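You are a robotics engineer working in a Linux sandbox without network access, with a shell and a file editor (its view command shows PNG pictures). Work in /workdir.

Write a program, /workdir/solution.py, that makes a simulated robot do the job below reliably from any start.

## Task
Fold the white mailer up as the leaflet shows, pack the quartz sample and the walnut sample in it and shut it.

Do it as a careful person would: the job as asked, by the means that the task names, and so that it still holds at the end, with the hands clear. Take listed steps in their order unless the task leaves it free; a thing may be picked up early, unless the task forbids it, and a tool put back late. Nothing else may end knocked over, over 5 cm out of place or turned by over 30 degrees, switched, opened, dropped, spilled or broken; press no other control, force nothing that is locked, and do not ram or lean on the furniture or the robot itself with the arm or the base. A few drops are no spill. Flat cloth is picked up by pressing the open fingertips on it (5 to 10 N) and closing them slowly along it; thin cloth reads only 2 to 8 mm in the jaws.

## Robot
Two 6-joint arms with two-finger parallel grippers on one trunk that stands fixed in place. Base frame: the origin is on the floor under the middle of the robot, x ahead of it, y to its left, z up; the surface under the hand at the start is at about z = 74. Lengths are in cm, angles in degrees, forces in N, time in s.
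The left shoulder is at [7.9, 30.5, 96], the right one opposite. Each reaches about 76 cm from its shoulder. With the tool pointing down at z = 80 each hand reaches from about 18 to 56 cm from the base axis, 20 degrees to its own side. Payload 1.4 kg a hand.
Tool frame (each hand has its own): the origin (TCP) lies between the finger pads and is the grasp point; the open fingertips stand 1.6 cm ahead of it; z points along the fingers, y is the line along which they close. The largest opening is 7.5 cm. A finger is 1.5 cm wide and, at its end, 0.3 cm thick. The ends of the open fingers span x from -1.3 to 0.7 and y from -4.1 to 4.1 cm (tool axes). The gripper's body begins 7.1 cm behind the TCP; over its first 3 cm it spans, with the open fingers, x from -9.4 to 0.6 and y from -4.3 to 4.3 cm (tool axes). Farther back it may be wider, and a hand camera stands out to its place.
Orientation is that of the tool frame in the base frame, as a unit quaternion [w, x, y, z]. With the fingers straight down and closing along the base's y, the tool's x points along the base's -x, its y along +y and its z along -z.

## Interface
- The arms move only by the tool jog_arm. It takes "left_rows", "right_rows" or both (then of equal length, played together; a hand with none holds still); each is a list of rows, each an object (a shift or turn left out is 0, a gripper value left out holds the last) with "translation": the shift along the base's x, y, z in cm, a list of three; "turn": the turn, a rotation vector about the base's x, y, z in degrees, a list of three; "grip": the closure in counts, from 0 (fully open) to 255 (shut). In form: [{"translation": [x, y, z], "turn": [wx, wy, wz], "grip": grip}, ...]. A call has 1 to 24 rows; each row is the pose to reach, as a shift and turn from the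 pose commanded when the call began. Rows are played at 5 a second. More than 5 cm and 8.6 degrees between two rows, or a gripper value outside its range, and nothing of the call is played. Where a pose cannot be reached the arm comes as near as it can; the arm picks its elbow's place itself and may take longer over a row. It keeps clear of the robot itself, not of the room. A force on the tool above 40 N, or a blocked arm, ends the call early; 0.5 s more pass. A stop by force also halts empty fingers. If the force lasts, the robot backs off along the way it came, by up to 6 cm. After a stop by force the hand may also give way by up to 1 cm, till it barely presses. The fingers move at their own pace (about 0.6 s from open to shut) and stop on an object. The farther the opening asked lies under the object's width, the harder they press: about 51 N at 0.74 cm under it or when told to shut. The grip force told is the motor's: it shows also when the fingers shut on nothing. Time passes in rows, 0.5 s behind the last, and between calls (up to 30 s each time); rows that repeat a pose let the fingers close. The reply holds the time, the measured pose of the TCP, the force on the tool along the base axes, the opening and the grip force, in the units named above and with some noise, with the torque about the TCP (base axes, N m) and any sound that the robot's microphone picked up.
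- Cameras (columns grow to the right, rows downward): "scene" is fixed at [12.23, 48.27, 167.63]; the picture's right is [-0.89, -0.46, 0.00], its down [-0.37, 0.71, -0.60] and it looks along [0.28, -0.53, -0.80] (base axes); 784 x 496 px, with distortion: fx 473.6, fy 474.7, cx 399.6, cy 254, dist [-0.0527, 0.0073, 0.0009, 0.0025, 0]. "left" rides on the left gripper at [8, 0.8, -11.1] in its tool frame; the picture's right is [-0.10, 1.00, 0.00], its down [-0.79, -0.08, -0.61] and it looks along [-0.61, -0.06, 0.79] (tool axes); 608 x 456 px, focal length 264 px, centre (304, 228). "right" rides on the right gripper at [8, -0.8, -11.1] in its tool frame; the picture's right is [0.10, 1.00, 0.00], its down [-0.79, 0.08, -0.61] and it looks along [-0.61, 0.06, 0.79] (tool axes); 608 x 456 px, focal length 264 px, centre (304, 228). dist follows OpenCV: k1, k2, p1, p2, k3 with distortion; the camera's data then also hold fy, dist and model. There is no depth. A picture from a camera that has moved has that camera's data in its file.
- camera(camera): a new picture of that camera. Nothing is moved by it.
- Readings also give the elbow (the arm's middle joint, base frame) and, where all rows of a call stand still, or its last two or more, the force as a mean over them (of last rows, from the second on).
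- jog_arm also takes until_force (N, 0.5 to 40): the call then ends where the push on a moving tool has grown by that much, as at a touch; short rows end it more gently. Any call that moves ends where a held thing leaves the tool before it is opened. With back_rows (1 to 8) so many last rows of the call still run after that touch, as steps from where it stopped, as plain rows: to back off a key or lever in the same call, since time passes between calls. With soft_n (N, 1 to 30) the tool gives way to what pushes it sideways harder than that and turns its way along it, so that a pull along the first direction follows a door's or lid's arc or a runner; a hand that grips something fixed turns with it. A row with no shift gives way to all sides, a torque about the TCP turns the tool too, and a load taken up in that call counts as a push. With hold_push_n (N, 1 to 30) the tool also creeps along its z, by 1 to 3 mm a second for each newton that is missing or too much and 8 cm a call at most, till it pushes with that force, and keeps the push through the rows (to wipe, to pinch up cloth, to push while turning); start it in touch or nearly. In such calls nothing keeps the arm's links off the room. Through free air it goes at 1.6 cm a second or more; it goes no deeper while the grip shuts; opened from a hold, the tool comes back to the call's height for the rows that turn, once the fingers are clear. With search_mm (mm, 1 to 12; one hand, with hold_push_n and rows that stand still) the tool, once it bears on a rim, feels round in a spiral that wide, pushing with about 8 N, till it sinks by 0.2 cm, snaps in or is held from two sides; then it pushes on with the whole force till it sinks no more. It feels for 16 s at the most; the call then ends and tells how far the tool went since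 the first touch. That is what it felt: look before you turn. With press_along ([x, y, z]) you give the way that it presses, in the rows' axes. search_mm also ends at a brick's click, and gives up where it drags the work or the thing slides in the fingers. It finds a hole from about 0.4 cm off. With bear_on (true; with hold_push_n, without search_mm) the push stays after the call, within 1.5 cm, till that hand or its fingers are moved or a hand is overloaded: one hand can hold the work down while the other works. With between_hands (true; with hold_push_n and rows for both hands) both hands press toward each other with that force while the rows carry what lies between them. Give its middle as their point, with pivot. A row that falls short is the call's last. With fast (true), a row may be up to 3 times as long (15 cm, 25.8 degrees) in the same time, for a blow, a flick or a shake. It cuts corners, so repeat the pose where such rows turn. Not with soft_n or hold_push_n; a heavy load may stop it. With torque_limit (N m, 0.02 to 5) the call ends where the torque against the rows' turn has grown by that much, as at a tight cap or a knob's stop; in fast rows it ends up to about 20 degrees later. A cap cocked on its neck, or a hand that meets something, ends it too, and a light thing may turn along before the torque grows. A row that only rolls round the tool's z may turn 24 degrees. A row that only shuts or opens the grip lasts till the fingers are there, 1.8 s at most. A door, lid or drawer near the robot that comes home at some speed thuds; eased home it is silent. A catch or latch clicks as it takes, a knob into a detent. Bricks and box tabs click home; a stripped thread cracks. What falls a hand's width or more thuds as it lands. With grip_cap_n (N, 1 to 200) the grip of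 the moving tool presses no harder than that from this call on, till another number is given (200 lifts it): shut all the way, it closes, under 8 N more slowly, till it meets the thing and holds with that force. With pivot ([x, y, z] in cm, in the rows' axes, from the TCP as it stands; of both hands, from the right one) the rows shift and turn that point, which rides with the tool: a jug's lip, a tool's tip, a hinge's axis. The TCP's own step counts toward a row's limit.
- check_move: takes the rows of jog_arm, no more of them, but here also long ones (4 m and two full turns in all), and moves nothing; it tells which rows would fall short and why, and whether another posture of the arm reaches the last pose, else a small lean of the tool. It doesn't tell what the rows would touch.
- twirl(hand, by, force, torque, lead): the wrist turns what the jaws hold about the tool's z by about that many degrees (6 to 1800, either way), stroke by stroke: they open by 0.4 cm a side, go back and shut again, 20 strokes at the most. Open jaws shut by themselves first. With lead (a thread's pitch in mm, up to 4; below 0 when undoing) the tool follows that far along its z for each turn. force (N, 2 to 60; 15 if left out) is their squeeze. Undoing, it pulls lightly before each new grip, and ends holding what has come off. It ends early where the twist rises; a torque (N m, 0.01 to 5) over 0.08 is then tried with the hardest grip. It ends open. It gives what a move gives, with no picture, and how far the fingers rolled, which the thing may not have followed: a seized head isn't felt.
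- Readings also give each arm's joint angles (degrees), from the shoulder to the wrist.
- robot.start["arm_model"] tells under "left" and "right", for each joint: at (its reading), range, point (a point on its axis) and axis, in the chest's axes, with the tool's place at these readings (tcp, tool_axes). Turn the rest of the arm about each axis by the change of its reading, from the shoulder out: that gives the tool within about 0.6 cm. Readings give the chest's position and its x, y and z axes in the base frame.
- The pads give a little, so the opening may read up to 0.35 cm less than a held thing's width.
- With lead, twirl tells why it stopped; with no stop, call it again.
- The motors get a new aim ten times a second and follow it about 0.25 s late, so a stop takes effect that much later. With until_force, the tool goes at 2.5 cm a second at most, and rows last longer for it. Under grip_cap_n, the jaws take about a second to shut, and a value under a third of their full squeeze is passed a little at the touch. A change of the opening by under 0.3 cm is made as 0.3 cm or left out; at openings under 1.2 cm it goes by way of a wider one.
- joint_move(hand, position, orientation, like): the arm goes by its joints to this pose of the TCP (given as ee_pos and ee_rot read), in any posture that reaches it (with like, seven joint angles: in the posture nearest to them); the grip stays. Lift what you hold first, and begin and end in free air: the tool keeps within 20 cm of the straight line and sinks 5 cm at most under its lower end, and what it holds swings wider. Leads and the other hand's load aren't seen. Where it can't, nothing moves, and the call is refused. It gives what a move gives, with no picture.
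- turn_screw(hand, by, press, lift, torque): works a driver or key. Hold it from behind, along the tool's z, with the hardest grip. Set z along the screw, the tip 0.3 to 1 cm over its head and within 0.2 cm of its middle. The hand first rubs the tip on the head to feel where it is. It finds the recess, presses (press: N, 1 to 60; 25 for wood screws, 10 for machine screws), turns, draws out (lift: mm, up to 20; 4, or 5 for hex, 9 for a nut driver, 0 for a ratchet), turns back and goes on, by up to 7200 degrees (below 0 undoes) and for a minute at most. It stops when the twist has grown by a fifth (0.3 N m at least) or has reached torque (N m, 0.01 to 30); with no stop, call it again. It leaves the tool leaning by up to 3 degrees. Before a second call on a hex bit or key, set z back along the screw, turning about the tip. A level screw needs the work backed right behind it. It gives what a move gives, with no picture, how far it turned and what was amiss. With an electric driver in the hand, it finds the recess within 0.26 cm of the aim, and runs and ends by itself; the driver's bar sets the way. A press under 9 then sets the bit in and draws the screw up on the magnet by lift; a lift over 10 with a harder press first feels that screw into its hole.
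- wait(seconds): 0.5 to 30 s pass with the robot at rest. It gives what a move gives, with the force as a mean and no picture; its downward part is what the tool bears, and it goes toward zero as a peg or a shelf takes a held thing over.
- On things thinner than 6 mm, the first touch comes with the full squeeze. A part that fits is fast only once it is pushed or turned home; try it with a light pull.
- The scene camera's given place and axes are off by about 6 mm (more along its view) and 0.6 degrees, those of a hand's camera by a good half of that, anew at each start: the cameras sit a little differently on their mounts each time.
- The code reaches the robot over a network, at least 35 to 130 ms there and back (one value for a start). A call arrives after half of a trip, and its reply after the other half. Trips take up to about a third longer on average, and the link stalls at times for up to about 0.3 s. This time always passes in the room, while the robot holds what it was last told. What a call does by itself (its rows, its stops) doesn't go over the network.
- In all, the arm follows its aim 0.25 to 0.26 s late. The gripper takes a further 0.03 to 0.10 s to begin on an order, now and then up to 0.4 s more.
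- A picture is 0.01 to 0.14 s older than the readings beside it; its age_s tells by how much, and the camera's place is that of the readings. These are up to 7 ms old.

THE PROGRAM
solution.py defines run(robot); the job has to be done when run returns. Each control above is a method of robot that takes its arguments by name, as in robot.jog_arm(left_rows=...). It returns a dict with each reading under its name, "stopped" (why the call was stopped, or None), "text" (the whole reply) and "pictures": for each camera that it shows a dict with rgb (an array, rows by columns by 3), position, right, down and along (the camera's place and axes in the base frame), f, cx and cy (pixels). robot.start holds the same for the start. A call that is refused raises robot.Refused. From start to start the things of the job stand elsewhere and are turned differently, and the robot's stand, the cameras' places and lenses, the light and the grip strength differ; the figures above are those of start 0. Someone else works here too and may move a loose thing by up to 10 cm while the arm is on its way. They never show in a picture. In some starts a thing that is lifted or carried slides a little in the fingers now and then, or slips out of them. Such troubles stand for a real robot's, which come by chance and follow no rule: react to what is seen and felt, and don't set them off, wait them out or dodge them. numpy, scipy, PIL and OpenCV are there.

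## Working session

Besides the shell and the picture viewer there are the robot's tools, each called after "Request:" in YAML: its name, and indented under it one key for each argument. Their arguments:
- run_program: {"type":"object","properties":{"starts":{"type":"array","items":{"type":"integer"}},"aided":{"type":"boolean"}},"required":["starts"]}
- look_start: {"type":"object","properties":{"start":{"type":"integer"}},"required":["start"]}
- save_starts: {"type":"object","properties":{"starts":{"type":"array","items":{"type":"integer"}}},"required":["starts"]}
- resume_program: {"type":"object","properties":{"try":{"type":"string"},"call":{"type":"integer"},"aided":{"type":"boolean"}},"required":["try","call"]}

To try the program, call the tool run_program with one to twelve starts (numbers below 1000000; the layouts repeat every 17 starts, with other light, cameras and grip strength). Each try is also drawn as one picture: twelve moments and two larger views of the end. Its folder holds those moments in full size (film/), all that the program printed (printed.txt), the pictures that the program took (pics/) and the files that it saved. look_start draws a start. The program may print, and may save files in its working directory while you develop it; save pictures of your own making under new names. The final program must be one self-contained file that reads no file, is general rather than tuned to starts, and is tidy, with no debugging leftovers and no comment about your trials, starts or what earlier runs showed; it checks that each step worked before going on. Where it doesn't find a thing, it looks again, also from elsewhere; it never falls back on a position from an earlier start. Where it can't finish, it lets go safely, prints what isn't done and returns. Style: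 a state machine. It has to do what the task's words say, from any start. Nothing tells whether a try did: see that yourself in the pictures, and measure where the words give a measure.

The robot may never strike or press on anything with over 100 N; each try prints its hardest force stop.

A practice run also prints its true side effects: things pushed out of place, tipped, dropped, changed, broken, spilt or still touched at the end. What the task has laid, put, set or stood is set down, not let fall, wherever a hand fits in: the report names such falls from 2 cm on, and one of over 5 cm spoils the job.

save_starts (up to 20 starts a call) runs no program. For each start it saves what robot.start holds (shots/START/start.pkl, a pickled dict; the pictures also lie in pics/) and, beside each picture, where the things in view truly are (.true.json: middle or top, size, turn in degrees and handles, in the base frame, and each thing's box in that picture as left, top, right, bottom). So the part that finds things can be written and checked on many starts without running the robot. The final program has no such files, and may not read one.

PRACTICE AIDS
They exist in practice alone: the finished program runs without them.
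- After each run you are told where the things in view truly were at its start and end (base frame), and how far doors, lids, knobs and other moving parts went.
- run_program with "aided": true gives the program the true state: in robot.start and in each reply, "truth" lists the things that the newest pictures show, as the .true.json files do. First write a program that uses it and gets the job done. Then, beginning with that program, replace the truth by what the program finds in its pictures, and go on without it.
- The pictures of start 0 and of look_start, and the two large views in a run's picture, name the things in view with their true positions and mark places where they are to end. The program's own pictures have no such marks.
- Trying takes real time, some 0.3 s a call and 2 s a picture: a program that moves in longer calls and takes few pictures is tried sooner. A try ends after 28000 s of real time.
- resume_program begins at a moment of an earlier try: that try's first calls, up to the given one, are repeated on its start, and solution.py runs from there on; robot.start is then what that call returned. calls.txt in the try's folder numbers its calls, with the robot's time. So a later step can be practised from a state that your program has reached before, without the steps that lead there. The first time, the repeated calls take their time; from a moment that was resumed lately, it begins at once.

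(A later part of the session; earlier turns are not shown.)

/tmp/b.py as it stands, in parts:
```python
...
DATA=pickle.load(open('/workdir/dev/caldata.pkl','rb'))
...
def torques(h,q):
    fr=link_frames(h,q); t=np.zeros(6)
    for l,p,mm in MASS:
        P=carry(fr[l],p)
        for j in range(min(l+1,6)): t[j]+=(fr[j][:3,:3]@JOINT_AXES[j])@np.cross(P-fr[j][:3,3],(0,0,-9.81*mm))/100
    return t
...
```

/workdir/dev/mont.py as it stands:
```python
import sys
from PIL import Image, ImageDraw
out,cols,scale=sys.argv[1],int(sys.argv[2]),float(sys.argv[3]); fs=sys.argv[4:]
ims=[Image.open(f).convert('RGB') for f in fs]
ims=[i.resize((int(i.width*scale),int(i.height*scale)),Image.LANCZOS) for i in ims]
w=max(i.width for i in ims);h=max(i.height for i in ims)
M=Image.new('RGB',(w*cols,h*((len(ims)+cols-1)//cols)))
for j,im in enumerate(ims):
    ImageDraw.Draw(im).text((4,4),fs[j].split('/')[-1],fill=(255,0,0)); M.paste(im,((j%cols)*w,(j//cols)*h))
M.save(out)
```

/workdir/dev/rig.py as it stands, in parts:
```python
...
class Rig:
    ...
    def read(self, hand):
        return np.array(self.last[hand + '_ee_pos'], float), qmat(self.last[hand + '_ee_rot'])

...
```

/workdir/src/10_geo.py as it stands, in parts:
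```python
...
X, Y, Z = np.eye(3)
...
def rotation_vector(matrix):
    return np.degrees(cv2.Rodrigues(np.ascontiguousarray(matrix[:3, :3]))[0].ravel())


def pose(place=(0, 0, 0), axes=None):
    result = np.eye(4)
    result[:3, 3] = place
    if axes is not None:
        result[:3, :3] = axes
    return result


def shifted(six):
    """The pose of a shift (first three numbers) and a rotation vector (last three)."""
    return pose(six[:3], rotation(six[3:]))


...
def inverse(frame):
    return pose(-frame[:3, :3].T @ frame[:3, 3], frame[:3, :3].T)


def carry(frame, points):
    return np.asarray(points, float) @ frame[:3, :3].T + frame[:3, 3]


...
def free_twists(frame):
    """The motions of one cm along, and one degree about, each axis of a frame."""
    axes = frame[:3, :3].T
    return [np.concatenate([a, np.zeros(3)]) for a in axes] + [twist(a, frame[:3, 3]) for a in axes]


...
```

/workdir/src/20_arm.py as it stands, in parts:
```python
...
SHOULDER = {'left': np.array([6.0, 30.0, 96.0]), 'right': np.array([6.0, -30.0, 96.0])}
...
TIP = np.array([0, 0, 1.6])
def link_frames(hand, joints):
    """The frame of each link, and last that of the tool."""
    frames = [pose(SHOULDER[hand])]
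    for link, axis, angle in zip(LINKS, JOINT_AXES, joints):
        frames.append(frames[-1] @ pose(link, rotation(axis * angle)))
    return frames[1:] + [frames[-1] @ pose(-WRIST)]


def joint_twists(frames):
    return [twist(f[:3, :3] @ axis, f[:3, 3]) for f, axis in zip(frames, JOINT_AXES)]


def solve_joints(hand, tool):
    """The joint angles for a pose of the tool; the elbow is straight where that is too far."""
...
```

```bash
cd /workdir && cat > /tmp/c.py <<'EOF'
exec(open('/tmp/b.py').read().split('def model')[0])
def lin(h,r):
    fr=link_frames(h,r['q']); read=fr[6]@r['mount']; tipc=carry(inverse(r['mount']),(0,0,0)); P=fr[6][:3,3]
    y=np.concatenate([carry(r['F'],tipc)-P,rotation_vector(r['F'][:3,:3]@read[:3,:3].T)])
    def col(tw): return np.concatenate([tw[:3]+np.cross(tw[3:],P),np.degrees(tw[3:])])
    J=np.array([col(t) for t in joint_twists(fr)]).T; M=np.array([col(t) for t in free_twists(fr[6])]).T
    G=np.array([col(t) for f in [pose(SHOULDER[h])]+fr[:6] for t in free_twists(f)]).T
    return y,J,M,G,torques(h,r['q'])
W=np.array([20,20,20,6,6,6.])
for (pat,h),(rows,ms) in DATA.items():
    D=[lin(h,r) for r in rows]; print(pat,h)
    for kind in ('joint','split','geo'):
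        A=[];y=[]
        for yy,J,M,G,t in D:
            Jp=J.copy();Jp[3:]=0; Jr=J-Jp
            A.append(np.hstack({'joint':[J,M],'split':[Jr,Jp,M],'geo':[J,M,G]}[kind])*W[:,None]); y.append(yy*W)
        A=np.vstack(A); y=np.concatenate(y); pr=np.ones(A.shape[1])*(1 if kind=='geo' else 0.3)
        x=np.linalg.solve(A.T@A+np.diag(pr**2),A.T@y); R=(y-A@x).reshape(-1,6)/W
        print(f'  {kind:6s} pos {np.sqrt((R[:,:3]**2).sum(1).mean()):.3f} rot {np.sqrt((R[:,3:]**2).sum(1).mean()):.3f}',*[x[k:k+6].round(1) for k in range(0,len(x),6)])
EOF
python /tmp/c.py
```

```text
049_start7 left
  joint  pos 0.261 rot 0.414 [0.5 0.1 0.7 -0.4 -1.1 -1.3] [0.4 -0.3 -0.8 0.2 -0.1 -1.3]
  split  pos 0.224 rot 0.298 [0.5 0.1 0.1 0.1 -0.9 -1.3] [0.6 0.4 0.2 0.4 -1.6 -0] [0.4 -0.4 -0.9 0.2 -0.1 -1.3]
  geo    pos 0.108 rot 0.243 [0.1 0.1 0 0 -0.5 -0.7] [0.2 -0.1 -0.2 0.1 -0.1 -0.7] [-0.3 0.5 -0.1 0.3 -0.3 0.1] [0.2 -0 -0.1 0.1 0.1 0.1] [0.1 -0 0.1 0.1 0.1 0.3] [-0 -0 -0.1 0 0 0.1] [-0 -0 -0.1 0.5 0 0.1] [-0 -0.1 -0.2 0.5 -0.1 -0.7] [0.2 -0.1 -0.2 0.1 0 -0.7]
049_start7 right
  joint  pos 0.268 rot 0.500 [-0.1 0.5 -0.7 1.5 -0.5 -2.4] [0 0.2 0.5 0.1 0.3 -2.4]
  split  pos 0.240 rot 0.413 [0.1 0.5 0.5 0.5 -0.7 -2.4] [-0.3 0.2 -0.3 0.9 -0.2 0] [0.1 0 0.5 -0 0.3 -2.4]
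  geo    pos 0.098 rot 0.276 [0.1 0.2 0.2 0.4 -0.1 -1.1] [-0 0.1 0.1 0 0.1 -1.1] [0.6 0 -0.2 -0.3 -0.8 0.1] [-0.1 -0 -0.2 0.1 0.3 0.1] [0 -0 0 -0.2 0.2 0] [-0.3 -0 -0 -0.2 0.2 0] [-0 -0 -0.2 0.1 0.4 0] [-0 -0 0.1 0.1 -0 -1.1] [-0 0.1 0.1 -0 0.1 -1.1]
049_start12 left
  joint  pos 0.500 rot 0.989 [-1.2 -0.4 1.5 -3.8 0.5 0.2] [0.2 0.2 -1.1 0.2 -0.4 0.2]
  split  pos 0.415 rot 0.212 [0.2 -1.1 -1.1 -1.1 0.4 0.7] [-1.1 0.5 0.1 -2 -0.2 0] [0.1 0.2 -1.2 0.1 -0.3 0.7]
  geo    pos 0.090 rot 0.218 [-0 -0.2 -0.5 -0.8 0.2 0.3] [0.1 0.1 -0.2 0.1 -0.2 0.3] [-1.3 -0.1 0.1 0.3 -0.2 -0] [0.1 -0 0.1 -0.2 -0.2 -0] [0.5 -0 0 -0 -0.2 -0] [0.8 -0 -0.1 -0 -0.5 -0.1] [0.1 -0 -0.1 -0.2 -0.8 0] [0.1 0.1 -0.2 -0.2 -0 0.3] [0.1 0.1 -0.2 0 -0.1 0.3]
049_start12 right
  joint  pos 0.244 rot 0.493 [-0.8 0.3 0 0.9 0.8 -0.1] [0.6 0.2 -0.6 0.4 0.3 -0.1]
  split  pos 0.235 rot 0.367 [-0.2 0.4 0.4 0.4 0.5 0.2] [-1 0.2 0.1 0.8 1.2 0] [0.6 0.2 -0.6 0.3 0.4 0.2]
  geo    pos 0.103 rot 0.242 [0 0.2 0.2 0.3 0.3 0.3] [0.3 0.1 -0.1 0.2 0.1 0.3] [0.3 -0.5 -0 -0.6 -0.8 0] [-0.1 0 -0 0.1 0.2 0] [-0.1 0 0.1 0.2 0.2 0.2] [-0.1 0 0.2 0 0.2 -0] [-0.1 0 -0.2 -0.3 0.3 -0] [-0.1 -0.1 -0.1 -0.3 -0 0.3] [0.3 0.1 -0.1 0.1 0.2 0.3]
049_start2 left
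  joint  pos 0.666 rot 0.853 [0.6 1.4 -2.8 5.7 0.3 1.1] [0 -0.3 0.9 0.2 0.4 1.1]
  split  pos 0.570 rot 0.473 [0.4 1.7 1.7 1.7 0.5 1] [0.8 0.1 -1 3.3 -0.4 -0] [0 -0.2 1 0.1 0.1 1]
  geo    pos 0.180 rot 0.401 [-0.1 0.6 0.7 1.2 0.3 0.5] [0 -0.1 -0.1 0 0.1 0.5] [2.1 -0.5 -0.4 0.1 -0.6 -0.1] [-0.3 -0 -0.4 -0.2 0.6 -0.1] [-0.2 -0 -0 -0.3 0.6 -0.2] [-1.2 -0 -0.3 -0.3 0.7 0] [0.1 -0 -0.2 -0.3 1.2 -0.3] [0.1 -0.2 -0.1 -0.3 0.1 0.5] [0 -0.1 -0.1 0 0.1 0.5]
049_start2 right
  joint  pos 0.234 rot 0.412 [-0.4 0.6 -0.5 0.9 0.1 -1] [0.1 -0.1 -0.3 -0.1 0.1 -1]
  split  pos 0.195 rot 0.230 [-0 0.4 0.4 0.4 -0.2 -0.9] [-0.6 0.3 -0.1 0.4 0.8 -0] [0.1 -0.2 -0.3 -0.1 0 -0.9]
  geo    pos 0.102 rot 0.194 [-0.1 0.1 0.2 0.2 0.2 -0.3] [0 -0 -0.2 -0 0 -0.3] [0.6 0.2 -0 -0.5 -0.4 -0.1] [-0.1 0 -0 -0 0.1 -0.1] [-0.1 0 0.2 -0.1 0.1 -0.1] [-0.1 0 -0.1 -0.1 0.2 0] [0.1 0 -0 -0.2 0.2 -0.1] [0.1 -0 -0.2 -0.2 -0 -0.3] [0 -0 -0.2 -0 0 -0.3]
```

```bash
cd /workdir && cat > /tmp/d.py <<'EOF'
exec(open('/tmp/c.py').read().split('W=np')[0])
W=np.array([20,20,20,6,6,6.])
for (pat,h),(rows,ms) in DATA.items():
    for a,b in zip([rows[0]]+rows,rows): b['dir']=np.sign(b['q']-a['q'])
    D=[lin(h,r) for r in rows]; print(pat,h,ms.round(2))
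    for kind in ('s','sr','sf','sfb','sfd','sg'):
        A=[];y=[]
        for (yy,J,M,G,t),r in zip(D,rows):
            c=[J,M]
            for k in kind: c.append({'s':G[:,:3],'r':G[:,3:6],'f':J*t,'b':J*np.tanh(t/.1),'d':J*r['dir'],'g':J*r['q']/100}[k])
            A.append(np.hstack(c)*W[:,None]); y.append(yy*W)
        A=np.vstack(A); y=np.concatenate(y); pr=np.ones(A.shape[1])*0.3; pr[9:12]=3
        x=np.linalg.solve(A.T@A+np.diag(pr**2),A.T@y); R=(y-A@x).reshape(-1,6)/W
        print(f'  {kind:4s} pos {np.sqrt((R[:,:3]**2).sum(1).mean()):.3f} rot {np.sqrt((R[:,3:]**2).sum(1).mean()):.3f}',x[:6].round(1),x[6:12].round(2),x[12:15].round(2),*[x[k:k+6].round(2) for k in range(15,len(x),6)])
EOF
python /tmp/d.py
```

```text
049_start7 left [0.36 -0.24 -0.69]
  s    pos 0.169 rot 0.327 [0.6 0.6 -0.2 -0.2 -1.1 -2.6] [0.39 -0.26 -0.53 0.15 -0.08 -0.03] [-0.44 0.34 0.13]
  sr   pos 0.129 rot 0.227 [0.2 0.6 -0.2 -0.1 -1.3 -2.9] [0.39 -0.23 -0.55 0.19 -0.07 -0.03] [-0.37 0.37 0.07] [0.3 -0.46 0.22]
  sf   pos 0.166 rot 0.319 [0.5 0.2 -0.4 -0.2 -1.1 -2.6] [0.39 -0.25 -0.54 0.15 -0.07 -0.03] [-0.4 0.32 0.06] [0 0.02 0.04 0.17 0.14 -0.49]
  sfb  pos 0.161 rot 0.334 [0.5 0.1 -0.2 -1.5 -1.1 -2.6] [0.38 -0.25 -0.54 0.14 -0.08 -0.03] [-0.4 0.32 0.06] [0 0.02 0.04 0.12 0.62 -0.76] [0 0.11 -0.18 1.26 -0.17 0.04]
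  sfd  pos 0.157 rot 0.307 [0.6 0.3 -0.3 -0.3 -1.1 -2.5] [0.39 -0.25 -0.52 0.14 -0.08 -0.03] [-0.44 0.32 0.1] [0 0.02 0.03 0.15 0.09 -0.42] [-0.08 -0.02 -0.03 -0.02 -0.07 0.01]
  sg   pos 0.168 rot 0.318 [0.6 0.4 0.3 -0.1 -1.1 -2.5] [0.38 -0.26 -0.54 0.15 -0.07 -0.03] [-0.39 0.28 0.09] [0.1 -0.05 -0.26 -0.22 -0.09 0.05]
049_start7 right [0.03 0.43 0.13]
  s    pos 0.189 rot 0.464 [0.2 0.3 0.1 1 -0.6 -4.6] [0.03 0.38 0.24 0.01 0.23 -0.05] [0.47 0.04 0.06]
  sr   pos 0.127 rot 0.284 [0.2 0.8 0.1 1.2 -0.3 -4.2] [-0.01 0.34 0.12 -0.01 0.19 -0.04] [0.58 -0 -0.12] [-0.23 -0.79 0.19]
  sf   pos 0.171 rot 0.403 [0.1 0.1 -0.4 1 -0.5 -4.6] [0.01 0.38 0.23 0.01 0.17 -0.05] [0.44 0.07 0.02] [0 0.03 0.1 0.23 -0.64 0.02]
  sfb  pos 0.168 rot 0.400 [0.1 0.1 -0.1 0.9 -0.5 -4.6] [0.01 0.39 0.23 -0.02 0.15 -0.05] [0.46 0.07 0.03] [0 0.02 0.07 0.01 -0.98 -0.2] [0 0.06 -0.11 0.19 0.12 0.06]
  sfd  pos 0.156 rot 0.388 [0.1 0 0.1 0.9 -0.5 -4.7] [0.02 0.42 0.21 -0.04 0.17 -0.05] [0.45 0.1 -0.02] [0 0.03 0 0.34 -0.61 -2.1] [-0.08 -0.02 -0.11 0.06 0.01 -0.1]
  sg   pos 0.182 rot 0.412 [0.1 0.3 0.1 1.1 -0.5 -4.6] [0.02 0.38 0.16 0.02 0.19 -0.05] [0.47 0.07 -0.07] [-0.03 0.16 -0.02 0.05 0.76 -0.09]
049_start12 left [0.26 0.13 -0.31]
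  s    pos 0.123 rot 0.234 [0 0.2 -0.1 -3.4 0.4 1.3] [0.16 0.11 -0.43 0.11 -0.29 0.01] [-1.35 -0.1 0.28]
  sr   pos 0.105 rot 0.233 [-0 0.2 -0.1 -3.4 0.3 1.1] [0.15 0.13 -0.44 0.14 -0.29 0.01] [-1.31 -0.08 0.26] [0.19 -0.17 -0.02]
  sf   pos 0.110 rot 0.217 [0.1 0 -0.5 -3.5 0.4 1.3] [0.16 0.11 -0.41 0.1 -0.26 0.01] [-1.35 -0.12 0.29] [0 0.02 0.09 0.16 0.2 -1.18]
  sfb  pos 0.107 rot 0.200 [0 0 -0.3 -3.6 0.4 1.3] [0.16 0.11 -0.41 0.12 -0.27 0.01] [-1.35 -0.12 0.3] [0 0.02 0.09 0.07 -0.3 0.15] [0 0.02 -0.25 0.14 0.19 -0.11]
  sfd  pos 0.107 rot 0.189 [0.1 0.1 -0.6 -3.5 0.4 1.3] [0.17 0.11 -0.42 0.11 -0.26 0.01] [-1.37 -0.13 0.29] [0 0.01 0.1 0.09 0.18 -1.5] [-0.05 0 0.02 -0.02 -0.05 -0.07]
  sg   pos 0.123 rot 0.220 [0.1 0.1 0.1 -3.3 0.4 1.3] [0.16 0.11 -0.41 0.1 -0.28 0.01] [-1.33 -0.13 0.28] [0.13 -0.01 -0.14 -0.2 -0.1 -0.01]
049_start12 right [0.57 0.1 -0.62]
  s    pos 0.194 rot 0.412 [-0.2 0.4 0.4 0.4 0.7 0.3] [0.61 0.19 -0.55 0.3 0.34 0] [0.3 -0.32 0.22]
  sr   pos 0.131 rot 0.264 [-0 0.5 0.5 0.5 1 0.8] [0.59 0.15 -0.64 0.27 0.35 0.01] [0.45 -0.35 0.07] [-0.37 -0.66 -0.01]
  sf   pos 0.183 rot 0.387 [-0.2 0.2 -0.1 0.3 0.7 0.4] [0.6 0.18 -0.55 0.31 0.33 0] [0.3 -0.3 0.2] [0 0.01 0.1 0.23 -0.11 -0.58]
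  sfb  pos 0.183 rot 0.387 [-0.2 0.1 -0.1 0.2 0.7 0.4] [0.6 0.17 -0.56 0.31 0.32 0] [0.31 -0.29 0.21] [0 0.01 0.1 0.18 -0.05 -0.03] [0 0.13 -0.05 0.12 -0.03 -0.05]
  sfd  pos 0.164 rot 0.345 [-0.2 0.2 -0.3 0.4 0.6 0.4] [0.61 0.18 -0.57 0.29 0.33 0] [0.3 -0.32 0.18] [0 0.02 0.13 0.14 -0.06 -1.1] [-0.13 -0.06 0.03 -0.09 -0.05 -0.05]
  sg   pos 0.188 rot 0.410 [-0.4 0.2 0.7 0.6 0.7 0.3] [0.6 0.18 -0.54 0.31 0.32 0] [0.34 -0.28 0.17] [0.32 0 -0.19 -0.22 0.32 -0]
049_start2 left [-0.2 -0.23 -0.31]
  s    pos 0.287 rot 0.539 [0.3 0.4 -0.1 4.9 0.3 2] [-0.01 -0.29 0.04 -0.02 0.17 0.02] [1.46 -0.39 -0.08]
  sr   pos 0.248 rot 0.402 [0.1 0.8 -0.1 5 -0.1 1.6] [0.01 -0.23 0.01 0.02 0.14 0.02] [1.5 -0.32 -0.19] [0.44 -0.74 0.09]
  sf   pos 0.270 rot 0.503 [0.3 -0.6 0.1 5.1 0.3 2] [-0.01 -0.28 -0.05 -0.02 0.17 0.02] [1.57 -0.44 -0.35] [0 0.07 -0.03 0.29 -0.44 -0.8]
  sfb  pos 0.267 rot 0.489 [0.3 -0.3 0.1 4.9 0.3 2] [-0.01 -0.29 -0.05 0 0.17 0.02] [1.58 -0.43 -0.34] [0 0.07 -0.05 0.09 -0.63 -1.27] [0 -0.3 0.12 0.34 0.08 -0]
  sfd  pos 0.255 rot 0.514 [0.3 -0.4 0 5 0.3 2] [-0.03 -0.28 -0.03 -0.02 0.08 0.02] [1.54 -0.41 -0.32] [0 0.06 -0.03 0.39 -0.81 -0.43] [-0.05 0.05 -0.02 0.05 -0.22 -0.01]
  sg   pos 0.258 rot 0.508 [0.3 -0.3 0.7 5.7 0.3 2.1] [-0.01 -0.29 -0.2 -0.01 0.14 0.02] [1.64 -0.49 -0.47] [-0.35 0.44 -0.69 -0.89 0.49 -0.14]
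049_start2 right [0.05 0.08 -0.32]
  s    pos 0.187 rot 0.284 [-0.2 0.4 0.2 0.7 0 -1.9] [0.11 -0.01 -0.39 -0.03 0.05 -0.02] [0.36 0.12 0.16]
  sr   pos 0.116 rot 0.206 [-0 0.2 0.3 0.8 0.4 -1.4] [0.11 -0.04 -0.35 -0.05 0.06 -0.01] [0.46 0.06 0.14] [-0.5 -0.42 -0.01]
  sf   pos 0.173 rot 0.281 [-0.1 -0.9 0.5 0.8 -0 -1.8] [0.1 -0.01 -0.46 -0.05 0.06 -0.02] [0.53 0.22 -0.15] [0 0.07 0.01 0.21 0.26 0.77]
  sfb  pos 0.173 rot 0.278 [-0.1 -0.5 0.2 0.8 -0 -1.8] [0.1 -0.01 -0.46 -0.05 0.06 -0.02] [0.53 0.22 -0.15] [0 0.07 0.01 0.2 0.09 -0.48] [0 -0.46 0.24 -0.03 0.06 0.15]
  sfd  pos 0.150 rot 0.265 [-0.1 -1.3 0.4 0.8 -0.1 -1.7] [0.05 -0.01 -0.51 -0.07 0.03 -0.02] [0.58 0.22 -0.26] [0 0.1 0.02 0.33 0.31 -0.26] [-0.1 -0.06 0.02 0.06 -0.01 -0.06]
  sg   pos 0.170 rot 0.280 [0.1 -0.1 0.6 0.9 -0 -1.8] [0.1 -0.02 -0.55 -0.05 0.03 -0.02] [0.51 0.21 -0.11] [-0.46 0.4 -0.22 -0.16 -0.42 -0.06]
```

```bash
cd /workdir && cat > /tmp/e.py <<'EOF'
exec(open('/tmp/b.py').read().split('def model')[0])
def model(h,r,x,kind):
    t=r.setdefault('t',torques(h,r['q'])); dq=x[:6].copy()
    if 'f' in kind: dq=dq+x[18:24]*t
    if 'd' in kind: dq=dq+x[24:30]*r['dir']
    if 'c' in kind: dq=dq+x[30:36]*np.sin(np.radians(r['q']))+x[36:42]*np.cos(np.radians(r['q']))
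    B=pose(SHOULDER[h])@shifted(np.r_[x[12:15],x[15:18]*('r' in kind)])@pose(-SHOULDER[h])
    return B@link_frames(h,r['q']+dq)[6]@shifted(x[6:12])@r['mount']
def res(x,h,rows,kind):
    R=[]
    for r in rows:
        F=model(h,r,x,kind); tip=carry(inverse(r['mount']),TIP)
        R+= [*(carry(F,tip)-carry(r['F'],tip))/0.05,*rotation_vector(F[:3,:3]@r['F'][:3,:3].T)/0.15]
    return np.concatenate([R,x/np.array([3]*6+[.5]*3+[.4]*3+[2]*3+[1]*3+[.3]*6+[.3]*6+[.5]*12)])
if __name__=='__main__':
  for (pat,h),(rows,ms) in DATA.items():
    for a,b in zip([rows[0]]+rows,rows): b['dir']=np.sign(b['q']-a['q'])
    for kind in ('','r','rf','rd','c'):
        s=least_squares(res,np.zeros(42),args=(h,rows,kind)); R=s.fun[:-42].reshape(-1,6); x=s.x
        print(pat[4:],h[0],f'{kind:3s} pos {np.sqrt((R[:,:3]**2).sum(1).mean())*.05:.3f} rot {np.sqrt((R[:,3:]**2).sum(1).mean())*.15:.3f}',x[:6].round(1),x[6:12].round(2),x[12:18].round(2),*(x[k:k+6].round(2) for c,k in zip('fdcc',(18,24,30,36)) if c in kind))
        if kind=='' and pat=='049_start2':
            for r,e in zip(rows,R): print('        ',r['n'],r['q'].round(),(e[:3]*.05).round(2),(e[3:]*.15).round(2), (r['F'][:3,3]).round(), r['F'][:3,2].round(1))
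EOF
python /tmp/e.py
```

```text
start7 l     pos 0.172 rot 0.323 [0.5 0.6 -0.2 -0.2 -1.1 -2.5] [0.41 -0.24 -0.52 0.16 -0.08 -0.03] [-0.45 0.34 0.13 0 0 0]
start7 l r   pos 0.130 rot 0.229 [0.4 0.6 -0.2 -0.1 -1.3 -2.9] [0.41 -0.21 -0.54 0.2 -0.07 -0.04] [-0.37 0.37 0.07 0.32 -0.45 0.05]
start7 l rf  pos 0.122 rot 0.192 [0.4 0.2 -0.3 -0.2 -1.3 -2.9] [0.41 -0.2 -0.55 0.19 -0.05 -0.04] [-0.32 0.34 -0.05 0.17 -0.62 0.04] [-0 0.04 0.04 0.25 0.38 -0.02]
start7 l rd  pos 0.123 rot 0.199 [0.4 0.6 -0.2 -0.2 -1.4 -2.8] [0.41 -0.21 -0.53 0.19 -0.08 -0.04] [-0.4 0.36 0.09 0.28 -0.46 0.05] [-0.06 -0.03 -0.03 -0.03 -0.08 0.01]
start7 l c   pos 0.155 rot 0.291 [-0.2 -0.5 -0.1 -0.2 -1.1 -2.6] [0.4 -0.23 -0.53 0.17 -0.07 -0.03] [-0.38 0.28 0.07 0 -0 0] [-0.5 0.47 0.15 -0.06 -0.08 0.03] [0.58 0.7 0.11 0.1 -0.01 0.06]
start7 r     pos 0.195 rot 0.464 [0.2 0.3 0.1 1 -0.6 -4.5] [0.02 0.38 0.24 -0 0.23 -0.1] [0.47 0.05 0.05 0 0 0]
start7 r r   pos 0.127 rot 0.285 [0.4 0.8 0.1 1.1 -0.3 -4.1] [-0.02 0.34 0.12 -0.01 0.19 -0.09] [0.58 -0 -0.14 -0.25 -0.81 0.03]
start7 r rf  pos 0.100 rot 0.204 [0.3 0.4 -0.1 1.1 -0.3 -4.2] [-0.02 0.35 0.17 -0.03 0.21 -0.09] [0.59 0.04 -0.15 -0.19 -0.97 0.03] [-0 0.05 0.04 0.41 0.32 0.08]
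start7 r rd  pos 0.115 rot 0.269 [0.4 0.8 0 1.2 -0.3 -4.2] [-0.03 0.36 0.12 -0.03 0.17 -0.09] [0.56 -0 -0.16 -0.24 -0.84 0.04] [-0.1 -0.02 -0.06 -0.07 -0.04 -0.04]
start7 r c   pos 0.176 rot 0.384 [-0.3 0.6 -0.1 0.9 0.3 -4.5] [0.01 0.38 0.14 0.02 0.19 -0.1] [0.47 0.08 -0.15 0 0 -0] [0.2 -0.04 0.12 0.15 0.41 -0.09] [0.43 -0.47 0.11 0.45 -1.05 -0.02]
start12 l     pos 0.120 rot 0.227 [0.1 0.3 -0.1 -3.4 0.4 1.3] [0.16 0.11 -0.43 0.11 -0.29 0.02] [-1.34 -0.11 0.25 0 0 0]
start12 l r   pos 0.104 rot 0.228 [-0 0.3 -0.1 -3.4 0.3 1.1] [0.15 0.12 -0.44 0.13 -0.29 0.01] [-1.31 -0.08 0.24 0.18 -0.15 -0]
start12 l rf  pos 0.093 rot 0.191 [0 0.2 -0.4 -3.5 0.3 1.2] [0.16 0.12 -0.4 0.12 -0.25 0.01] [-1.31 -0.11 0.23 -0.01 -0.35 0] [0 0.02 0.06 0.18 0.46 -0.06]
start12 l rd  pos 0.096 rot 0.198 [0 0.3 -0.2 -3.4 0.3 1.1] [0.16 0.12 -0.43 0.15 -0.29 0.01] [-1.33 -0.07 0.24 0.21 -0.17 0] [-0.07 -0 0.03 -0 -0.08 -0.06]
start12 l c   pos 0.112 rot 0.211 [-0.1 -0 0.1 -3.8 0.2 1.3] [0.16 0.11 -0.41 0.11 -0.28 0.02] [-1.31 -0.13 0.25 0 0 -0] [-0.02 0.08 -0.09 0.28 -0.1 0.01] [0.18 0.17 0.09 0.41 0.19 -0.03]
start12 r     pos 0.193 rot 0.403 [-0.3 0.4 0.4 0.5 0.7 0.3] [0.61 0.18 -0.53 0.3 0.35 -0] [0.29 -0.32 0.22 0 0 0]
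start12 r r   pos 0.130 rot 0.256 [-0 0.4 0.5 0.6 1 0.8] [0.59 0.15 -0.62 0.27 0.35 0.01] [0.44 -0.35 0.07 -0.39 -0.63 -0]
start12 r rf  pos 0.111 rot 0.215 [-0 0.4 0.4 0.5 1 0.8] [0.6 0.14 -0.57 0.29 0.39 0.01] [0.45 -0.34 0.03 -0.12 -0.95 -0.01] [-0 0.03 0.01 0.36 0.63 0.06]
start12 r rd  pos 0.105 rot 0.230 [0 0.4 0.4 0.6 0.9 0.9] [0.6 0.15 -0.62 0.27 0.34 0.01] [0.43 -0.39 0.06 -0.39 -0.63 0.01] [-0.14 0 -0 -0.05 -0.09 -0.02]
start12 r c   pos 0.176 rot 0.391 [0.3 0.2 0.5 0.4 0.9 0.3] [0.61 0.18 -0.55 0.29 0.31 -0] [0.32 -0.29 0.1 0 -0 0] [-0.21 0.01 -0.04 0.05 0.2 0.01] [-0.55 0.01 0.17 0.4 -0.26 0.09]
start2 l     pos 0.284 rot 0.544 [0.4 0.4 -0.2 4.9 0.3 2] [-0.01 -0.31 0.09 -0.02 0.18 0.05] [1.42 -0.41 -0.13 0 0 0]
         156 [-58 4 143 -6 44 83] [-0.01 -0.14 0.12] [-0.14 0.31 0.27] [28 21 98] [0.4 -0.4 -0.8]
         157 [-30 -12 155 -16 16 68] [0.08 0.07 0.05] [-0.02 0.1 0.16] [28 33 93] [0.5 -0.7 -0.5]
         166 [-26 9 115 25 -14 -18] [0.05 -0.11 0.02] [-0.24 0.21 0.11] [25 17 91] [0.8 -0.5 -0.5]
         138 [-6 -2 132 12 -23 93] [0.02 0.09 -0.11] [-0.17 -0.1 0.01] [39 36 92] [0.1 -0.9 -0.5]
         160 [4 5 90 70 -12 53] [-0.13 0.19 -0.2] [0.09 0.27 -0.09] [32 40 104] [0.5 -0.7 -0.6]
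         148 [-25 -11 102 71 15 79] [0.04 0.04 0] [0.18 0.36 -0.32] [34 32 112] [0.1 -0.4 -0.9]
         64 [-42 24 104 26 3 108] [-0.08 -0.19 -0.08] [-0.63 0.06 -0.17] [46 11 94] [-0.3 -0.4 -0.9]
         193 [-52 7 109 49 41 -6] [0.03 -0.02 0.05] [-0.09 0.32 0.03] [21 18 97] [0.8 -0.2 -0.5]
         193 [-59 31 75 79 49 84] [0.02 0.08 0.14] [-0.05 0.85 -0.34] [38 2 110] [0.1 0.3 -1]
         99 [-37 54 47 73 25 45] [-0.06 0.03 -0.09] [-0.18 0.29 -0.16] [46 14 98] [0.3 -0.3 -0.9]
         131 [-22 47 49 74 -13 110] [0.01 0.05 -0.2] [-0.6 0.21 -0.19] [61 19 97] [-0.5 -0.6 -0.7]
         104 [-16 59 41 82 -10 -83] [-0.06 0.07 -0.15] [-0.31 0.89 -0.06] [48 5 95] [0.2 0.4 -0.9]
         163 [-37 6 88 67 12 -93] [0.05 0.06 -0.01] [-0.09 0.29 -0.12] [28 1 105] [0.6 0.5 -0.6]
         140 [-40 68 22 90 41 -90] [0.5 -0.37 0.68] [-0.93 -0.35 -0.06] [41 -6 85] [0.7 0.7 -0.2]
         140 [8 5 154 -30 -41 -62] [-0.06 -0.03 0.02] [0.25 0.18 0.03] [22 20 90] [0.9 -0 -0.4]
         164 [36 -2 136 39 -56 3] [-0.09 0.18 -0.08] [0.27 0.26 0.05] [16 31 92] [0.9 -0.2 -0.3]
         123 [17 63 57 78 -66 4] [-0.3 -0.02 -0.15] [-0.18 0.28 -0] [39 35 90] [0.7 -0.6 -0.4]
start2 l r   pos 0.241 rot 0.402 [0.2 0.8 -0.2 5 -0 1.6] [0.02 -0.24 0.05 0.01 0.14 0.04] [1.46 -0.33 -0.25 0.47 -0.74 0.02]
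start2 l rf  pos 0.226 rot 0.373 [0.2 0.1 0.1 5.1 -0.1 1.6] [0.02 -0.23 0.03 0.03 0.19 0.04] [1.56 -0.36 -0.42 0.39 -0.99 0.02] [-0 0.07 -0.05 0.33 0.4 0.1]
start2 l rd  pos 0.229 rot 0.399 [0.1 0.9 -0.3 5 -0 1.6] [0.01 -0.25 0.03 0.02 0.1 0.04] [1.47 -0.31 -0.28 0.43 -0.83 0.01] [-0.09 0.03 -0.03 -0.02 -0.12 0.02]
start2 l c   pos 0.236 rot 0.495 [0.5 0.8 0.6 4.3 -0.4 2] [-0.03 -0.29 -0.06 -0.04 0.15 0.05] [1.53 -0.45 -0.42 -0 0 -0] [-0.09 -0.34 -0.88 0.52 0.19 -0.07] [-0.29 -0.72 0.35 1.1 0.85 -0.01]
start2 r     pos 0.187 rot 0.275 [-0.2 0.4 0.2 0.7 0 -1.8] [0.12 -0.01 -0.39 -0.04 0.05 -0.03] [0.36 0.11 0.15 0 0 0]
         179 [25 5 94 57 20 66] [0.17 -0.05 -0.13] [0.1 0.27 0.06] [25 -8 108] [0.7 0.1 -0.7]
         146 [30 42 73 41 32 -49] [-0.19 0.14 -0.18] [0.24 -0.02 0.24] [46 -14 87] [-0 1 -0.2]
         146 [35 22 104 21 7 -107] [-0.05 0.12 -0.03] [-0.08 -0.1 0.22] [49 -14 97] [-0.2 0.6 -0.7]
         103 [26 21 122 -0 40 -104] [0.05 -0.06 -0.06] [0.18 0.05 0.02] [46 -17 88] [-0.4 0.8 -0.3]
         123 [38 26 146 -53 14 -100] [-0.17 0.08 -0.08] [0.05 -0 0.05] [38 -19 90] [-0.1 0.9 -0.5]
         153 [53 24 135 -34 -20 -80] [-0.03 -0.02 -0.01] [-0.03 0.06 -0.35] [34 -16 91] [0.2 0.8 -0.5]
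         173 [73 35 76 48 -48 -61] [-0.04 0.06 0.12] [-0.11 0.19 0.05] [28 2 104] [0.4 0.4 -0.8]
         132 [74 67 17 76 -45 -76] [-0.02 -0.01 0.34] [0.18 0.22 0.13] [32 15 106] [0.2 0.3 -0.9]
         148 [58 33 48 85 -12 -53] [0.15 -0.04 0.02] [0.09 0.15 0.05] [36 -4 110] [-0 0.6 -0.8]
         122 [45 48 57 42 -4 50] [0.02 0.01 -0.01] [0.03 0.14 -0.23] [32 8 91] [0.9 0.2 -0.4]
         96 [35 64 23 90 3 111] [-0.04 -0.07 -0.05] [0.17 0.3 0.03] [44 12 97] [0.2 -0.5 -0.8]
         158 [24 54 24 89 23 10] [0.05 -0.16 -0.16] [0.34 0.02 0.13] [40 -12 103] [0.6 0.6 -0.6]
         145 [32 61 20 79 14 -108] [0.12 -0.12 -0.14] [0.11 0.03 0.07] [62 -7 100] [-0.4 0.6 -0.7]
         202 [72 56 27 94 -40 89] [-0.08 0.05 0.16] [0.07 0.15 0.19] [16 18 94] [1 -0.2 -0.2]
         154 [65 45 72 39 -44 101] [0.04 0.08 0.07] [-0.16 0.23 -0.18] [23 19 85] [0.9 -0.4 -0.1]
         164 [47 29 118 -20 -0 107] [0.02 -0 0.15] [0.21 0.14 -0.08] [24 8 92] [0.8 -0 -0.6]
start2 r r   pos 0.116 rot 0.206 [-0 0.2 0.3 0.8 0.3 -1.4] [0.12 -0.03 -0.35 -0.06 0.06 -0.02] [0.46 0.06 0.13 -0.49 -0.42 -0]
start2 r rf  pos 0.107 rot 0.194 [0 -0.5 0.4 0.8 0.3 -1.4] [0.11 -0.03 -0.39 -0.06 0.07 -0.02] [0.55 0.11 -0.07 -0.4 -0.48 -0] [-0 0.05 0.01 0.2 0.16 0.17]
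start2 r rd  pos 0.100 rot 0.172 [-0 0.3 0.2 0.8 0.3 -1.4] [0.08 -0.04 -0.36 -0.06 0.04 -0.02] [0.46 0.03 0.11 -0.46 -0.46 -0] [-0.09 -0 -0.01 -0.05 -0.05 -0.02]
start2 r c   pos 0.168 rot 0.274 [-0 0.2 0.1 0.9 -0.1 -1.8] [0.1 -0.01 -0.52 -0.06 0.03 -0.03] [0.47 0.18 -0.1 -0 -0 0] [-0.26 0.2 0.22 -0.1 -0.24 -0.04] [0.11 -0.35 0.1 0.05 0.04 0.06]
```

```bash
cd /workdir && cat > /tmp/f.py <<'EOF'
exec(open('/tmp/b.py').read().split('def model')[0])
for (pat,h),(rows,ms) in DATA.items():
    for a,b in zip([rows[0]]+rows,rows): b['dir']=np.sign(b['q']-a['q']); b['t']=torques(h,b['q'])
def model(h,r,x,g,kind):
    dq=x[:6]+g[:6]*r['t']+g[6:12]*r['dir']
    read=link_frames(h,r['q'])[6]; T=link_frames(h,r['q']+dq)[6]
    if 'p' in kind: T[:3,3]=read[:3,3]+(T[:3,3]-read[:3,3])*(1+x[27])
    if 'a' in kind: T[:3,3]+=x[18:27].reshape(3,3)@(read[:3,3]-(38,0,85))/30
    sgn=np.array([OWN[h],1,OWN[h]])
    B=pose(SHOULDER[h])@shifted(np.r_[x[12:15],x[15:18]*('r' in kind)+g[12:15]*sgn*('R' in kind)])@pose(-SHOULDER[h])
    return B@T@shifted(x[6:12])@r['mount']
OWN={'left':1,'right':-1}
PX=np.array([3]*6+[.5]*3+[.4]*3+[2]*3+[1]*3+[1]*9+[.5]); PG=np.array([.1]*3+[.5]*3+[.2]*6+[1]*3)
def res1(x,g,h,rows,kind):
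    R=[]
    for r in rows:
        F=model(h,r,x,g,kind); tip=carry(inverse(r['mount']),TIP)
        R+= [*(carry(F,tip)-carry(r['F'],tip))/0.05,*rotation_vector(F[:3,:3]@r['F'][:3,:3].T)/0.15]
    return np.concatenate([R,x/PX])
def solve(kind,pool=True):
    keys=list(DATA); X=np.zeros((len(keys),28)); g=np.zeros(15)
    for it in range(5):
        n=len(keys)*28+15; H=np.zeros((n,n)); b=np.zeros(n); H[-15:,-15:]=np.diag(1/PG**2); b[-15:]=-g/PG**2; RS=[]
        for k,key in enumerate(keys):
            f=lambda z:res1(z[:28],z[28:]*pool,key[1],DATA[key][0],kind); z=np.r_[X[k],g]; r0=f(z); J=np.array([(f(z+1e-4*e)-r0)/1e-4 for e in np.eye(43)]).T
            w=1/(1+(r0/5)**2) if it>1 else np.ones(len(r0))
            idx=np.r_[np.arange(28)+28*k,np.arange(n-15,n)]; H[np.ix_(idx,idx)]+=J.T*w@J; b[idx]-=J.T@(w*r0); RS.append(r0[:-28].reshape(-1,6))
        d=np.linalg.solve(H,b); X+=d[:-15].reshape(-1,28); g+=d[-15:]
    print(kind,'g',g[:6].round(3),g[6:12].round(2),g[12:].round(2))
    for key,x,R in zip(keys,X,RS): print('  ',key[0][4:],key[1][0],f'pos {np.median(np.linalg.norm(R[:,:3],axis=1))*.05:.3f} rot {np.median(np.linalg.norm(R[:,3:],axis=1))*.15:.3f}',x[:6].round(1),x[6:12].round(2),x[12:18].round(2),x[18:27].round(1) if 'a' in kind else '',x[27].round(2))
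for kind in ('','R','r','p','a','Rp'): solve(kind)
EOF
python /tmp/f.py
```

```text
 g [0 0.028 0.067 0.205 -0.134 -0.48] [-0.08 -0.03 -0 -0 -0.05 -0.04] [0 0 0]
   start7 l pos 0.119 rot 0.266 [0.5 0.2 -0.6 -0.2 -1.1 -2.6] [0.42 -0.22 -0.59 0.15 -0.09 -0.03] [-0.42 0.31 0.01 0 0 0]  0.0
   start7 r pos 0.126 rot 0.370 [0.2 0.1 -0.2 0.9 -0.6 -4.6] [0 0.37 0.27 -0.03 0.2 -0.09] [0.44 0.07 0.06 0 0 0]  0.0
   start12 l pos 0.080 rot 0.188 [0.1 -0 -0.6 -3.4 0.4 1.3] [0.17 0.11 -0.45 0.12 -0.31 0.02] [-1.36 -0.15 0.16 0 0 0]  0.0
   start12 r pos 0.116 rot 0.289 [-0.2 0 0.1 0.4 0.6 0.4] [0.62 0.16 -0.58 0.31 0.33 -0] [0.34 -0.28 0.14 0 0 0]  0.0
   start2 l pos 0.144 rot 0.327 [0.3 -0.2 -0.2 4.8 0.4 2] [-0.05 -0.31 -0.01 0 0.18 0.05] [1.58 -0.48 -0.26 0 0 0]  0.0
   start2 r pos 0.138 rot 0.221 [-0.1 -0.1 -0.1 0.7 -0.1 -1.8] [0.08 -0.01 -0.45 -0.06 0.03 -0.03] [0.43 0.14 -0.03 0 0 0]  0.0
R g [0 0.04 0.026 0.319 0.442 0.015] [-0.09 -0.03 -0.01 0 -0.05 -0.02] [0.14 -0.74 0.02]
   start7 l pos 0.072 rot 0.148 [0.4 0.3 -0.3 -0.2 -1.4 -2.9] [0.42 -0.19 -0.55 0.18 -0.05 -0.04] [-0.34 0.35 -0.05 0 0 0]  0.0
   start7 r pos 0.068 rot 0.221 [0.4 0.3 0 1.1 -0.3 -4.3] [-0.01 0.36 0.21 -0.03 0.21 -0.09] [0.56 0.04 -0.07 0 0 0]  0.0
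   start12 l pos 0.072 rot 0.267 [-0 0.2 -0.3 -3.3 0.1 1] [0.15 0.14 -0.45 0.17 -0.27 0.01] [-1.28 -0.09 0.09 0 0 0]  0.0
   start12 r pos 0.071 rot 0.127 [0 0.1 0.3 0.5 0.9 0.8] [0.61 0.14 -0.61 0.3 0.38 0.01] [0.46 -0.32 0 0 0 0]  0.0
   start2 l pos 0.098 rot 0.167 [0.2 0.2 -0.1 4.9 0.2 1.7] [-0.03 -0.28 0.01 0.05 0.19 0.04] [1.6 -0.41 -0.33 0 0 0]  0.0
   start2 r pos 0.080 rot 0.146 [0.1 -0 0.2 0.7 0.3 -1.4] [0.08 -0.03 -0.36 -0.07 0.06 -0.02] [0.51 0.06 -0.02 0 0 0]  0.0
r g [0 0.04 0.025 0.337 0.537 0.075] [-0.09 -0.03 -0.01 -0 -0.05 -0.02] [0 0 0]
   start7 l pos 0.077 rot 0.147 [0.4 0.3 -0.3 -0.2 -1.4 -2.9] [0.42 -0.19 -0.54 0.17 -0.04 -0.04] [-0.35 0.35 -0.03 0.09 -0.68 0.04]  0.0
   start7 r pos 0.084 rot 0.136 [0.3 0.6 -0 1.1 -0.3 -4.2] [-0.02 0.35 0.18 -0.03 0.2 -0.09] [0.58 0.03 -0.14 -0.13 -1.09 0.04]  0.0
   start12 l pos 0.065 rot 0.145 [0.1 0 -0.3 -3.4 0.2 1.2] [0.16 0.13 -0.41 0.13 -0.25 0.01] [-1.32 -0.12 0.15 0.01 -0.43 0.01]  0.0
   start12 r pos 0.070 rot 0.120 [0 0.2 0.3 0.5 1 0.8] [0.61 0.14 -0.61 0.3 0.38 0.01] [0.47 -0.33 -0.02 -0.13 -0.88 0]  0.0
   start2 l pos 0.092 rot 0.166 [0.1 0.4 -0.1 4.9 0.1 1.6] [-0.02 -0.26 0.01 0.07 0.18 0.04] [1.6 -0.38 -0.36 0.25 -1.02 0.02]  0.0
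   start2 r pos 0.077 rot 0.142 [0 -0 0.2 0.6 0.3 -1.4] [0.09 -0.03 -0.34 -0.06 0.06 -0.02] [0.51 0.06 -0 -0.12 -0.72 0]  0.0
p g [0 0.025 0.056 0.177 -0.076 -0.456] [-0.07 -0.03 -0 -0 -0.04 -0.04] [0 0 0]
   start7 l pos 0.087 rot 0.255 [0.4 0 -0.4 -0.1 -1 -2.7] [0.41 -0.07 -0.61 0.17 -0.07 -0.04] [-0.36 0.32 -0.04 0 0 0]  0.6
   start7 r pos 0.130 rot 0.315 [0.2 0 -0.1 1 -0.7 -4.6] [0.03 0.26 0.33 -0.05 0.21 -0.08] [0.36 0.01 0.01 0 0 0]  -0.29
   start12 l pos 0.087 rot 0.182 [0.1 -0 -0.5 -3.4 0.4 1.3] [0.17 0.11 -0.44 0.12 -0.3 0.02] [-1.36 -0.14 0.18 0 0 0]  0.01
   start12 r pos 0.115 rot 0.310 [-0.2 0 0 0.5 0.6 0.4] [0.61 0.15 -0.62 0.3 0.36 -0] [0.41 -0.24 0.16 0 0 0]  0.24
   start2 l pos 0.143 rot 0.325 [0.3 -0.1 -0.2 4.8 0.4 2] [-0.05 -0.31 -0.04 0.01 0.2 0.05] [1.63 -0.5 -0.22 0 0 0]  0.06
   start2 r pos 0.147 rot 0.232 [-0.1 -0 -0.1 0.7 -0.1 -1.8] [0.09 0.01 -0.46 -0.06 0.04 -0.03] [0.46 0.17 0.05 0 0 0]  0.13
a g [0 0.034 0.026 0.241 -0.143 -0.342] [-0.1 -0.03 -0.02 -0.01 -0.05 -0.04] [0 0 0]
   start7 l pos 0.090 rot 0.235 [0.6 0.2 -0.5 -0.2 -1 -2.6] [0.42 -0.23 -0.58 0.17 -0.08 -0.03] [-0.45 0.3 0.04 0 0 0] [0.1 0 -0.1 -0.1 -0.1 0 0.3 0.2 -0.2] 0.0
   start7 r pos 0.065 rot 0.338 [0 -0.1 0.3 0.8 -0.7 -4.7] [-0.04 0.44 0.1 -0.06 0.21 -0.1] [0.45 0.21 -0.13 0 0 0] [-0.1 -0.3 -0.6 0.3 -0.1 0.1 0.4 -0.4 0.3] 0.0
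   start12 l pos 0.060 rot 0.175 [0.2 -0.2 -0.2 -3.4 0.4 1.4] [0.14 0.1 -0.46 0.14 -0.32 0.02] [-1.36 -0.2 0.12 0 0 0] [0 0.2 -0.3 -0 0 -0.2 0.2 0.2 0] 0.0
   start12 r pos 0.071 rot 0.249 [-0.2 0.1 0.4 0.1 0.6 0.3] [0.61 0.21 -0.62 0.29 0.34 -0] [0.4 -0.25 0.2 0 0 0] [0 -0.2 -0.6 0.2 -0.1 0.2 0.6 -0.2 0.4] 0.0
   start2 l pos 0.093 rot 0.311 [0.4 -0.2 -0.2 4.9 0.5 2] [-0.02 -0.32 0.02 0.05 0.16 0.05] [1.38 -0.38 -0.43 0 0 0] [0.1 0.3 -0.1 -0 -0.1 -0.3 0.3 0.3 -0.2] 0.0
   start2 r pos 0.082 rot 0.182 [-0.1 -0.5 0.1 1 -0.1 -1.8] [0.06 0 -0.44 -0.06 0.02 -0.03] [0.5 0.12 -0.18 0 0 0] [0.1 -0 -0.2 0.2 0 0.4 0.1 -0.6 -0.2] 0.0
Rp g [0 0.039 0.025 0.316 0.461 0.006] [-0.09 -0.03 -0.02 0 -0.06 -0.02] [0.14 -0.75 0.64]
   start7 l pos 0.076 rot 0.159 [-0.2 0.4 -0.3 -0.3 -1.4 -2.9] [0.42 -0.21 -0.54 0.18 -0.05 -0.04] [-0.38 0.34 -0.05 0 0 0]  -0.09
   start7 r pos 0.073 rot 0.218 [1 0.3 0 1.1 -0.3 -4.3] [-0.02 0.37 0.2 -0.03 0.22 -0.09] [0.58 0.04 -0.06 0 0 0]  0.04
   start12 l pos 0.074 rot 0.272 [-0.7 0.2 -0.3 -3.3 0.1 1] [0.15 0.14 -0.44 0.17 -0.27 0.01] [-1.28 -0.08 0.09 0 0 0]  0.01
   start12 r pos 0.072 rot 0.123 [0.6 0.2 0.3 0.5 0.9 0.8] [0.61 0.14 -0.61 0.3 0.38 0.01] [0.45 -0.33 0 0 0 0]  -0.01
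   start2 l pos 0.091 rot 0.179 [-0.4 0.3 -0.1 4.8 0.2 1.7] [-0.03 -0.28 -0.02 0.06 0.2 0.04] [1.65 -0.42 -0.31 0 0 0]  0.04
   start2 r pos 0.081 rot 0.153 [0.7 0 0.2 0.7 0.3 -1.4] [0.08 -0.03 -0.36 -0.07 0.06 -0.02] [0.54 0.06 0 0 0 0]  0.03
```

```bash
cd /workdir
cat > /tmp/g.py <<'EOF'
exec(open('/tmp/b.py').read().split('def model')[0])
OWN={'left':1,'right':-1}
def sag(q,g):
    a,b,c=np.radians(np.cumsum(q[1:4])); t4=1.8*np.sin(c); t3=t4+5.2*np.sin(b); t2=t3+8.2*np.sin(a)
    return np.array([0,g[0]*t2,g[1]*t3,g[2]*t4,g[3]*np.cos(c)*np.sin(np.radians(q[4])),0])
def model(h,r,x,g):
    q0=solve_joints(h,pose(g[6:9]*(1,OWN[h],1),np.diag([-1.,1,-1])))
    B=pose(SHOULDER[h])@shifted(np.r_[0,0,0,x[15:18]+(g[4]*OWN[h],g[5],0)])@pose(-SHOULDER[h])
    comp=link_frames(h,q0)[6][:3,3]-(B@link_frames(h,q0+x[:6]+sag(q0,g))[6])[:3,3]
    return pose(g[9]*comp+x[12:15]+g[10:13]*(1,OWN[h],1))@B@link_frames(h,r['q']+x[:6]+sag(r['q'],g))[6]@shifted(x[6:12])@r['mount']
PX=np.array([.5,.5,.5,3,1,3]+[.5]*3+[.4]*3+[.15]*3+[.2,.3,.01]); G0=np.array([0,0,0,0,0,0,38,20,85,1,0,0,0.]); PG=np.array([.1,.1,.5,.5,1,1,8,10,8,.3,.3,.3,.3])
def res1(x,g,h,rows):
    R=[]
    for r in rows:
        F=model(h,r,x,g); tip=carry(inverse(r['mount']),TIP)
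        R+= [*(carry(F,tip)-carry(r['F'],tip))/0.05,*rotation_vector(F[:3,:3]@r['F'][:3,:3].T)/0.15]
    return np.concatenate([R,x/PX])
keys=list(DATA); X=np.zeros((len(keys),18)); g=G0.copy(); m=len(g)
for it in range(6):
    n=len(keys)*18+m; H=np.zeros((n,n)); b=np.zeros(n); H[-m:,-m:]=np.diag(1/PG**2); b[-m:]=-(g-G0)/PG**2; RS=[]
    for k,key in enumerate(keys):
        f=lambda z:res1(z[:18],z[18:],key[1],DATA[key][0]); z=np.r_[X[k],g]; r0=f(z); J=np.array([(f(z+1e-4*e)-r0)/1e-4 for e in np.eye(18+m)]).T
        w=1/(1+(r0/5)**2) if it>1 else np.ones(len(r0))
        idx=np.r_[np.arange(18)+18*k,np.arange(n-m,n)]; H[np.ix_(idx,idx)]+=J.T*w@J; b[idx]-=J.T@(w*r0); RS.append(r0[:-18].reshape(-1,6))
    d=np.linalg.solve(H,b); X+=d[:-m].reshape(-1,18); g+=d[-m:]
print('g',g.round(3))
for key,x,R in zip(keys,X,RS): print('  ',key[0][4:],key[1][0],f'pos {np.median(np.linalg.norm(R[:,:3],axis=1))*.05:.3f} rot {np.median(np.linalg.norm(R[:,3:],axis=1))*.15:.3f}',x[:6].round(1),x[6:12].round(2),x[12:18].round(2))
EOF
python /tmp/g.py; python dev/mont.py pics/a.png 3 0.62 shots/{1,2,4,8,10,15}/pics/000_scene.png
```

```text
g [0.038 0.03 0.304 0.368 0.129 -0.766 38.4 27.5 84.3 0.856 -0.001 0.044 0.091]
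   start7 l pos 0.111 rot 0.185 [0.4 0.3 -0.2 -0.2 -1.3 -2.9] [0.4 -0.2 -0.53 0.19 -0.06 -0.04] [-0.19 -0 -0.03 0 0.09 0]
   start7 r pos 0.090 rot 0.172 [0.3 0.5 0 1.2 -0.3 -4.1] [-0.02 0.35 0.18 -0.03 0.19 -0.17] [0.13 -0.17 -0.07 -0.01 -0.27 0]
   start12 l pos 0.087 rot 0.153 [0 0 -0.3 -3.3 0.2 1.2] [0.14 0.12 -0.38 0.12 -0.28 -0.03] [-0.02 -0.09 -0.01 -0.14 0.36 0]
   start12 r pos 0.079 rot 0.188 [-0.1 0.2 0.3 0.6 1 0.8] [0.59 0.14 -0.61 0.29 0.35 -0.02] [0.05 -0.05 -0.01 -0 -0.11 -0]
   start2 l pos 0.104 rot 0.176 [0.1 0.2 -0 4.9 0.1 1.6] [-0.02 -0.27 0 0.07 0.17 0.01] [-0.09 -0.06 0.09 0.12 -0.19 0]
   start2 r pos 0.093 rot 0.186 [0 -0.1 0.3 0.7 0.3 -1.4] [0.11 -0.03 -0.33 -0.06 0.04 -0] [0.1 0.05 0.05 -0.01 0.06 0]
```

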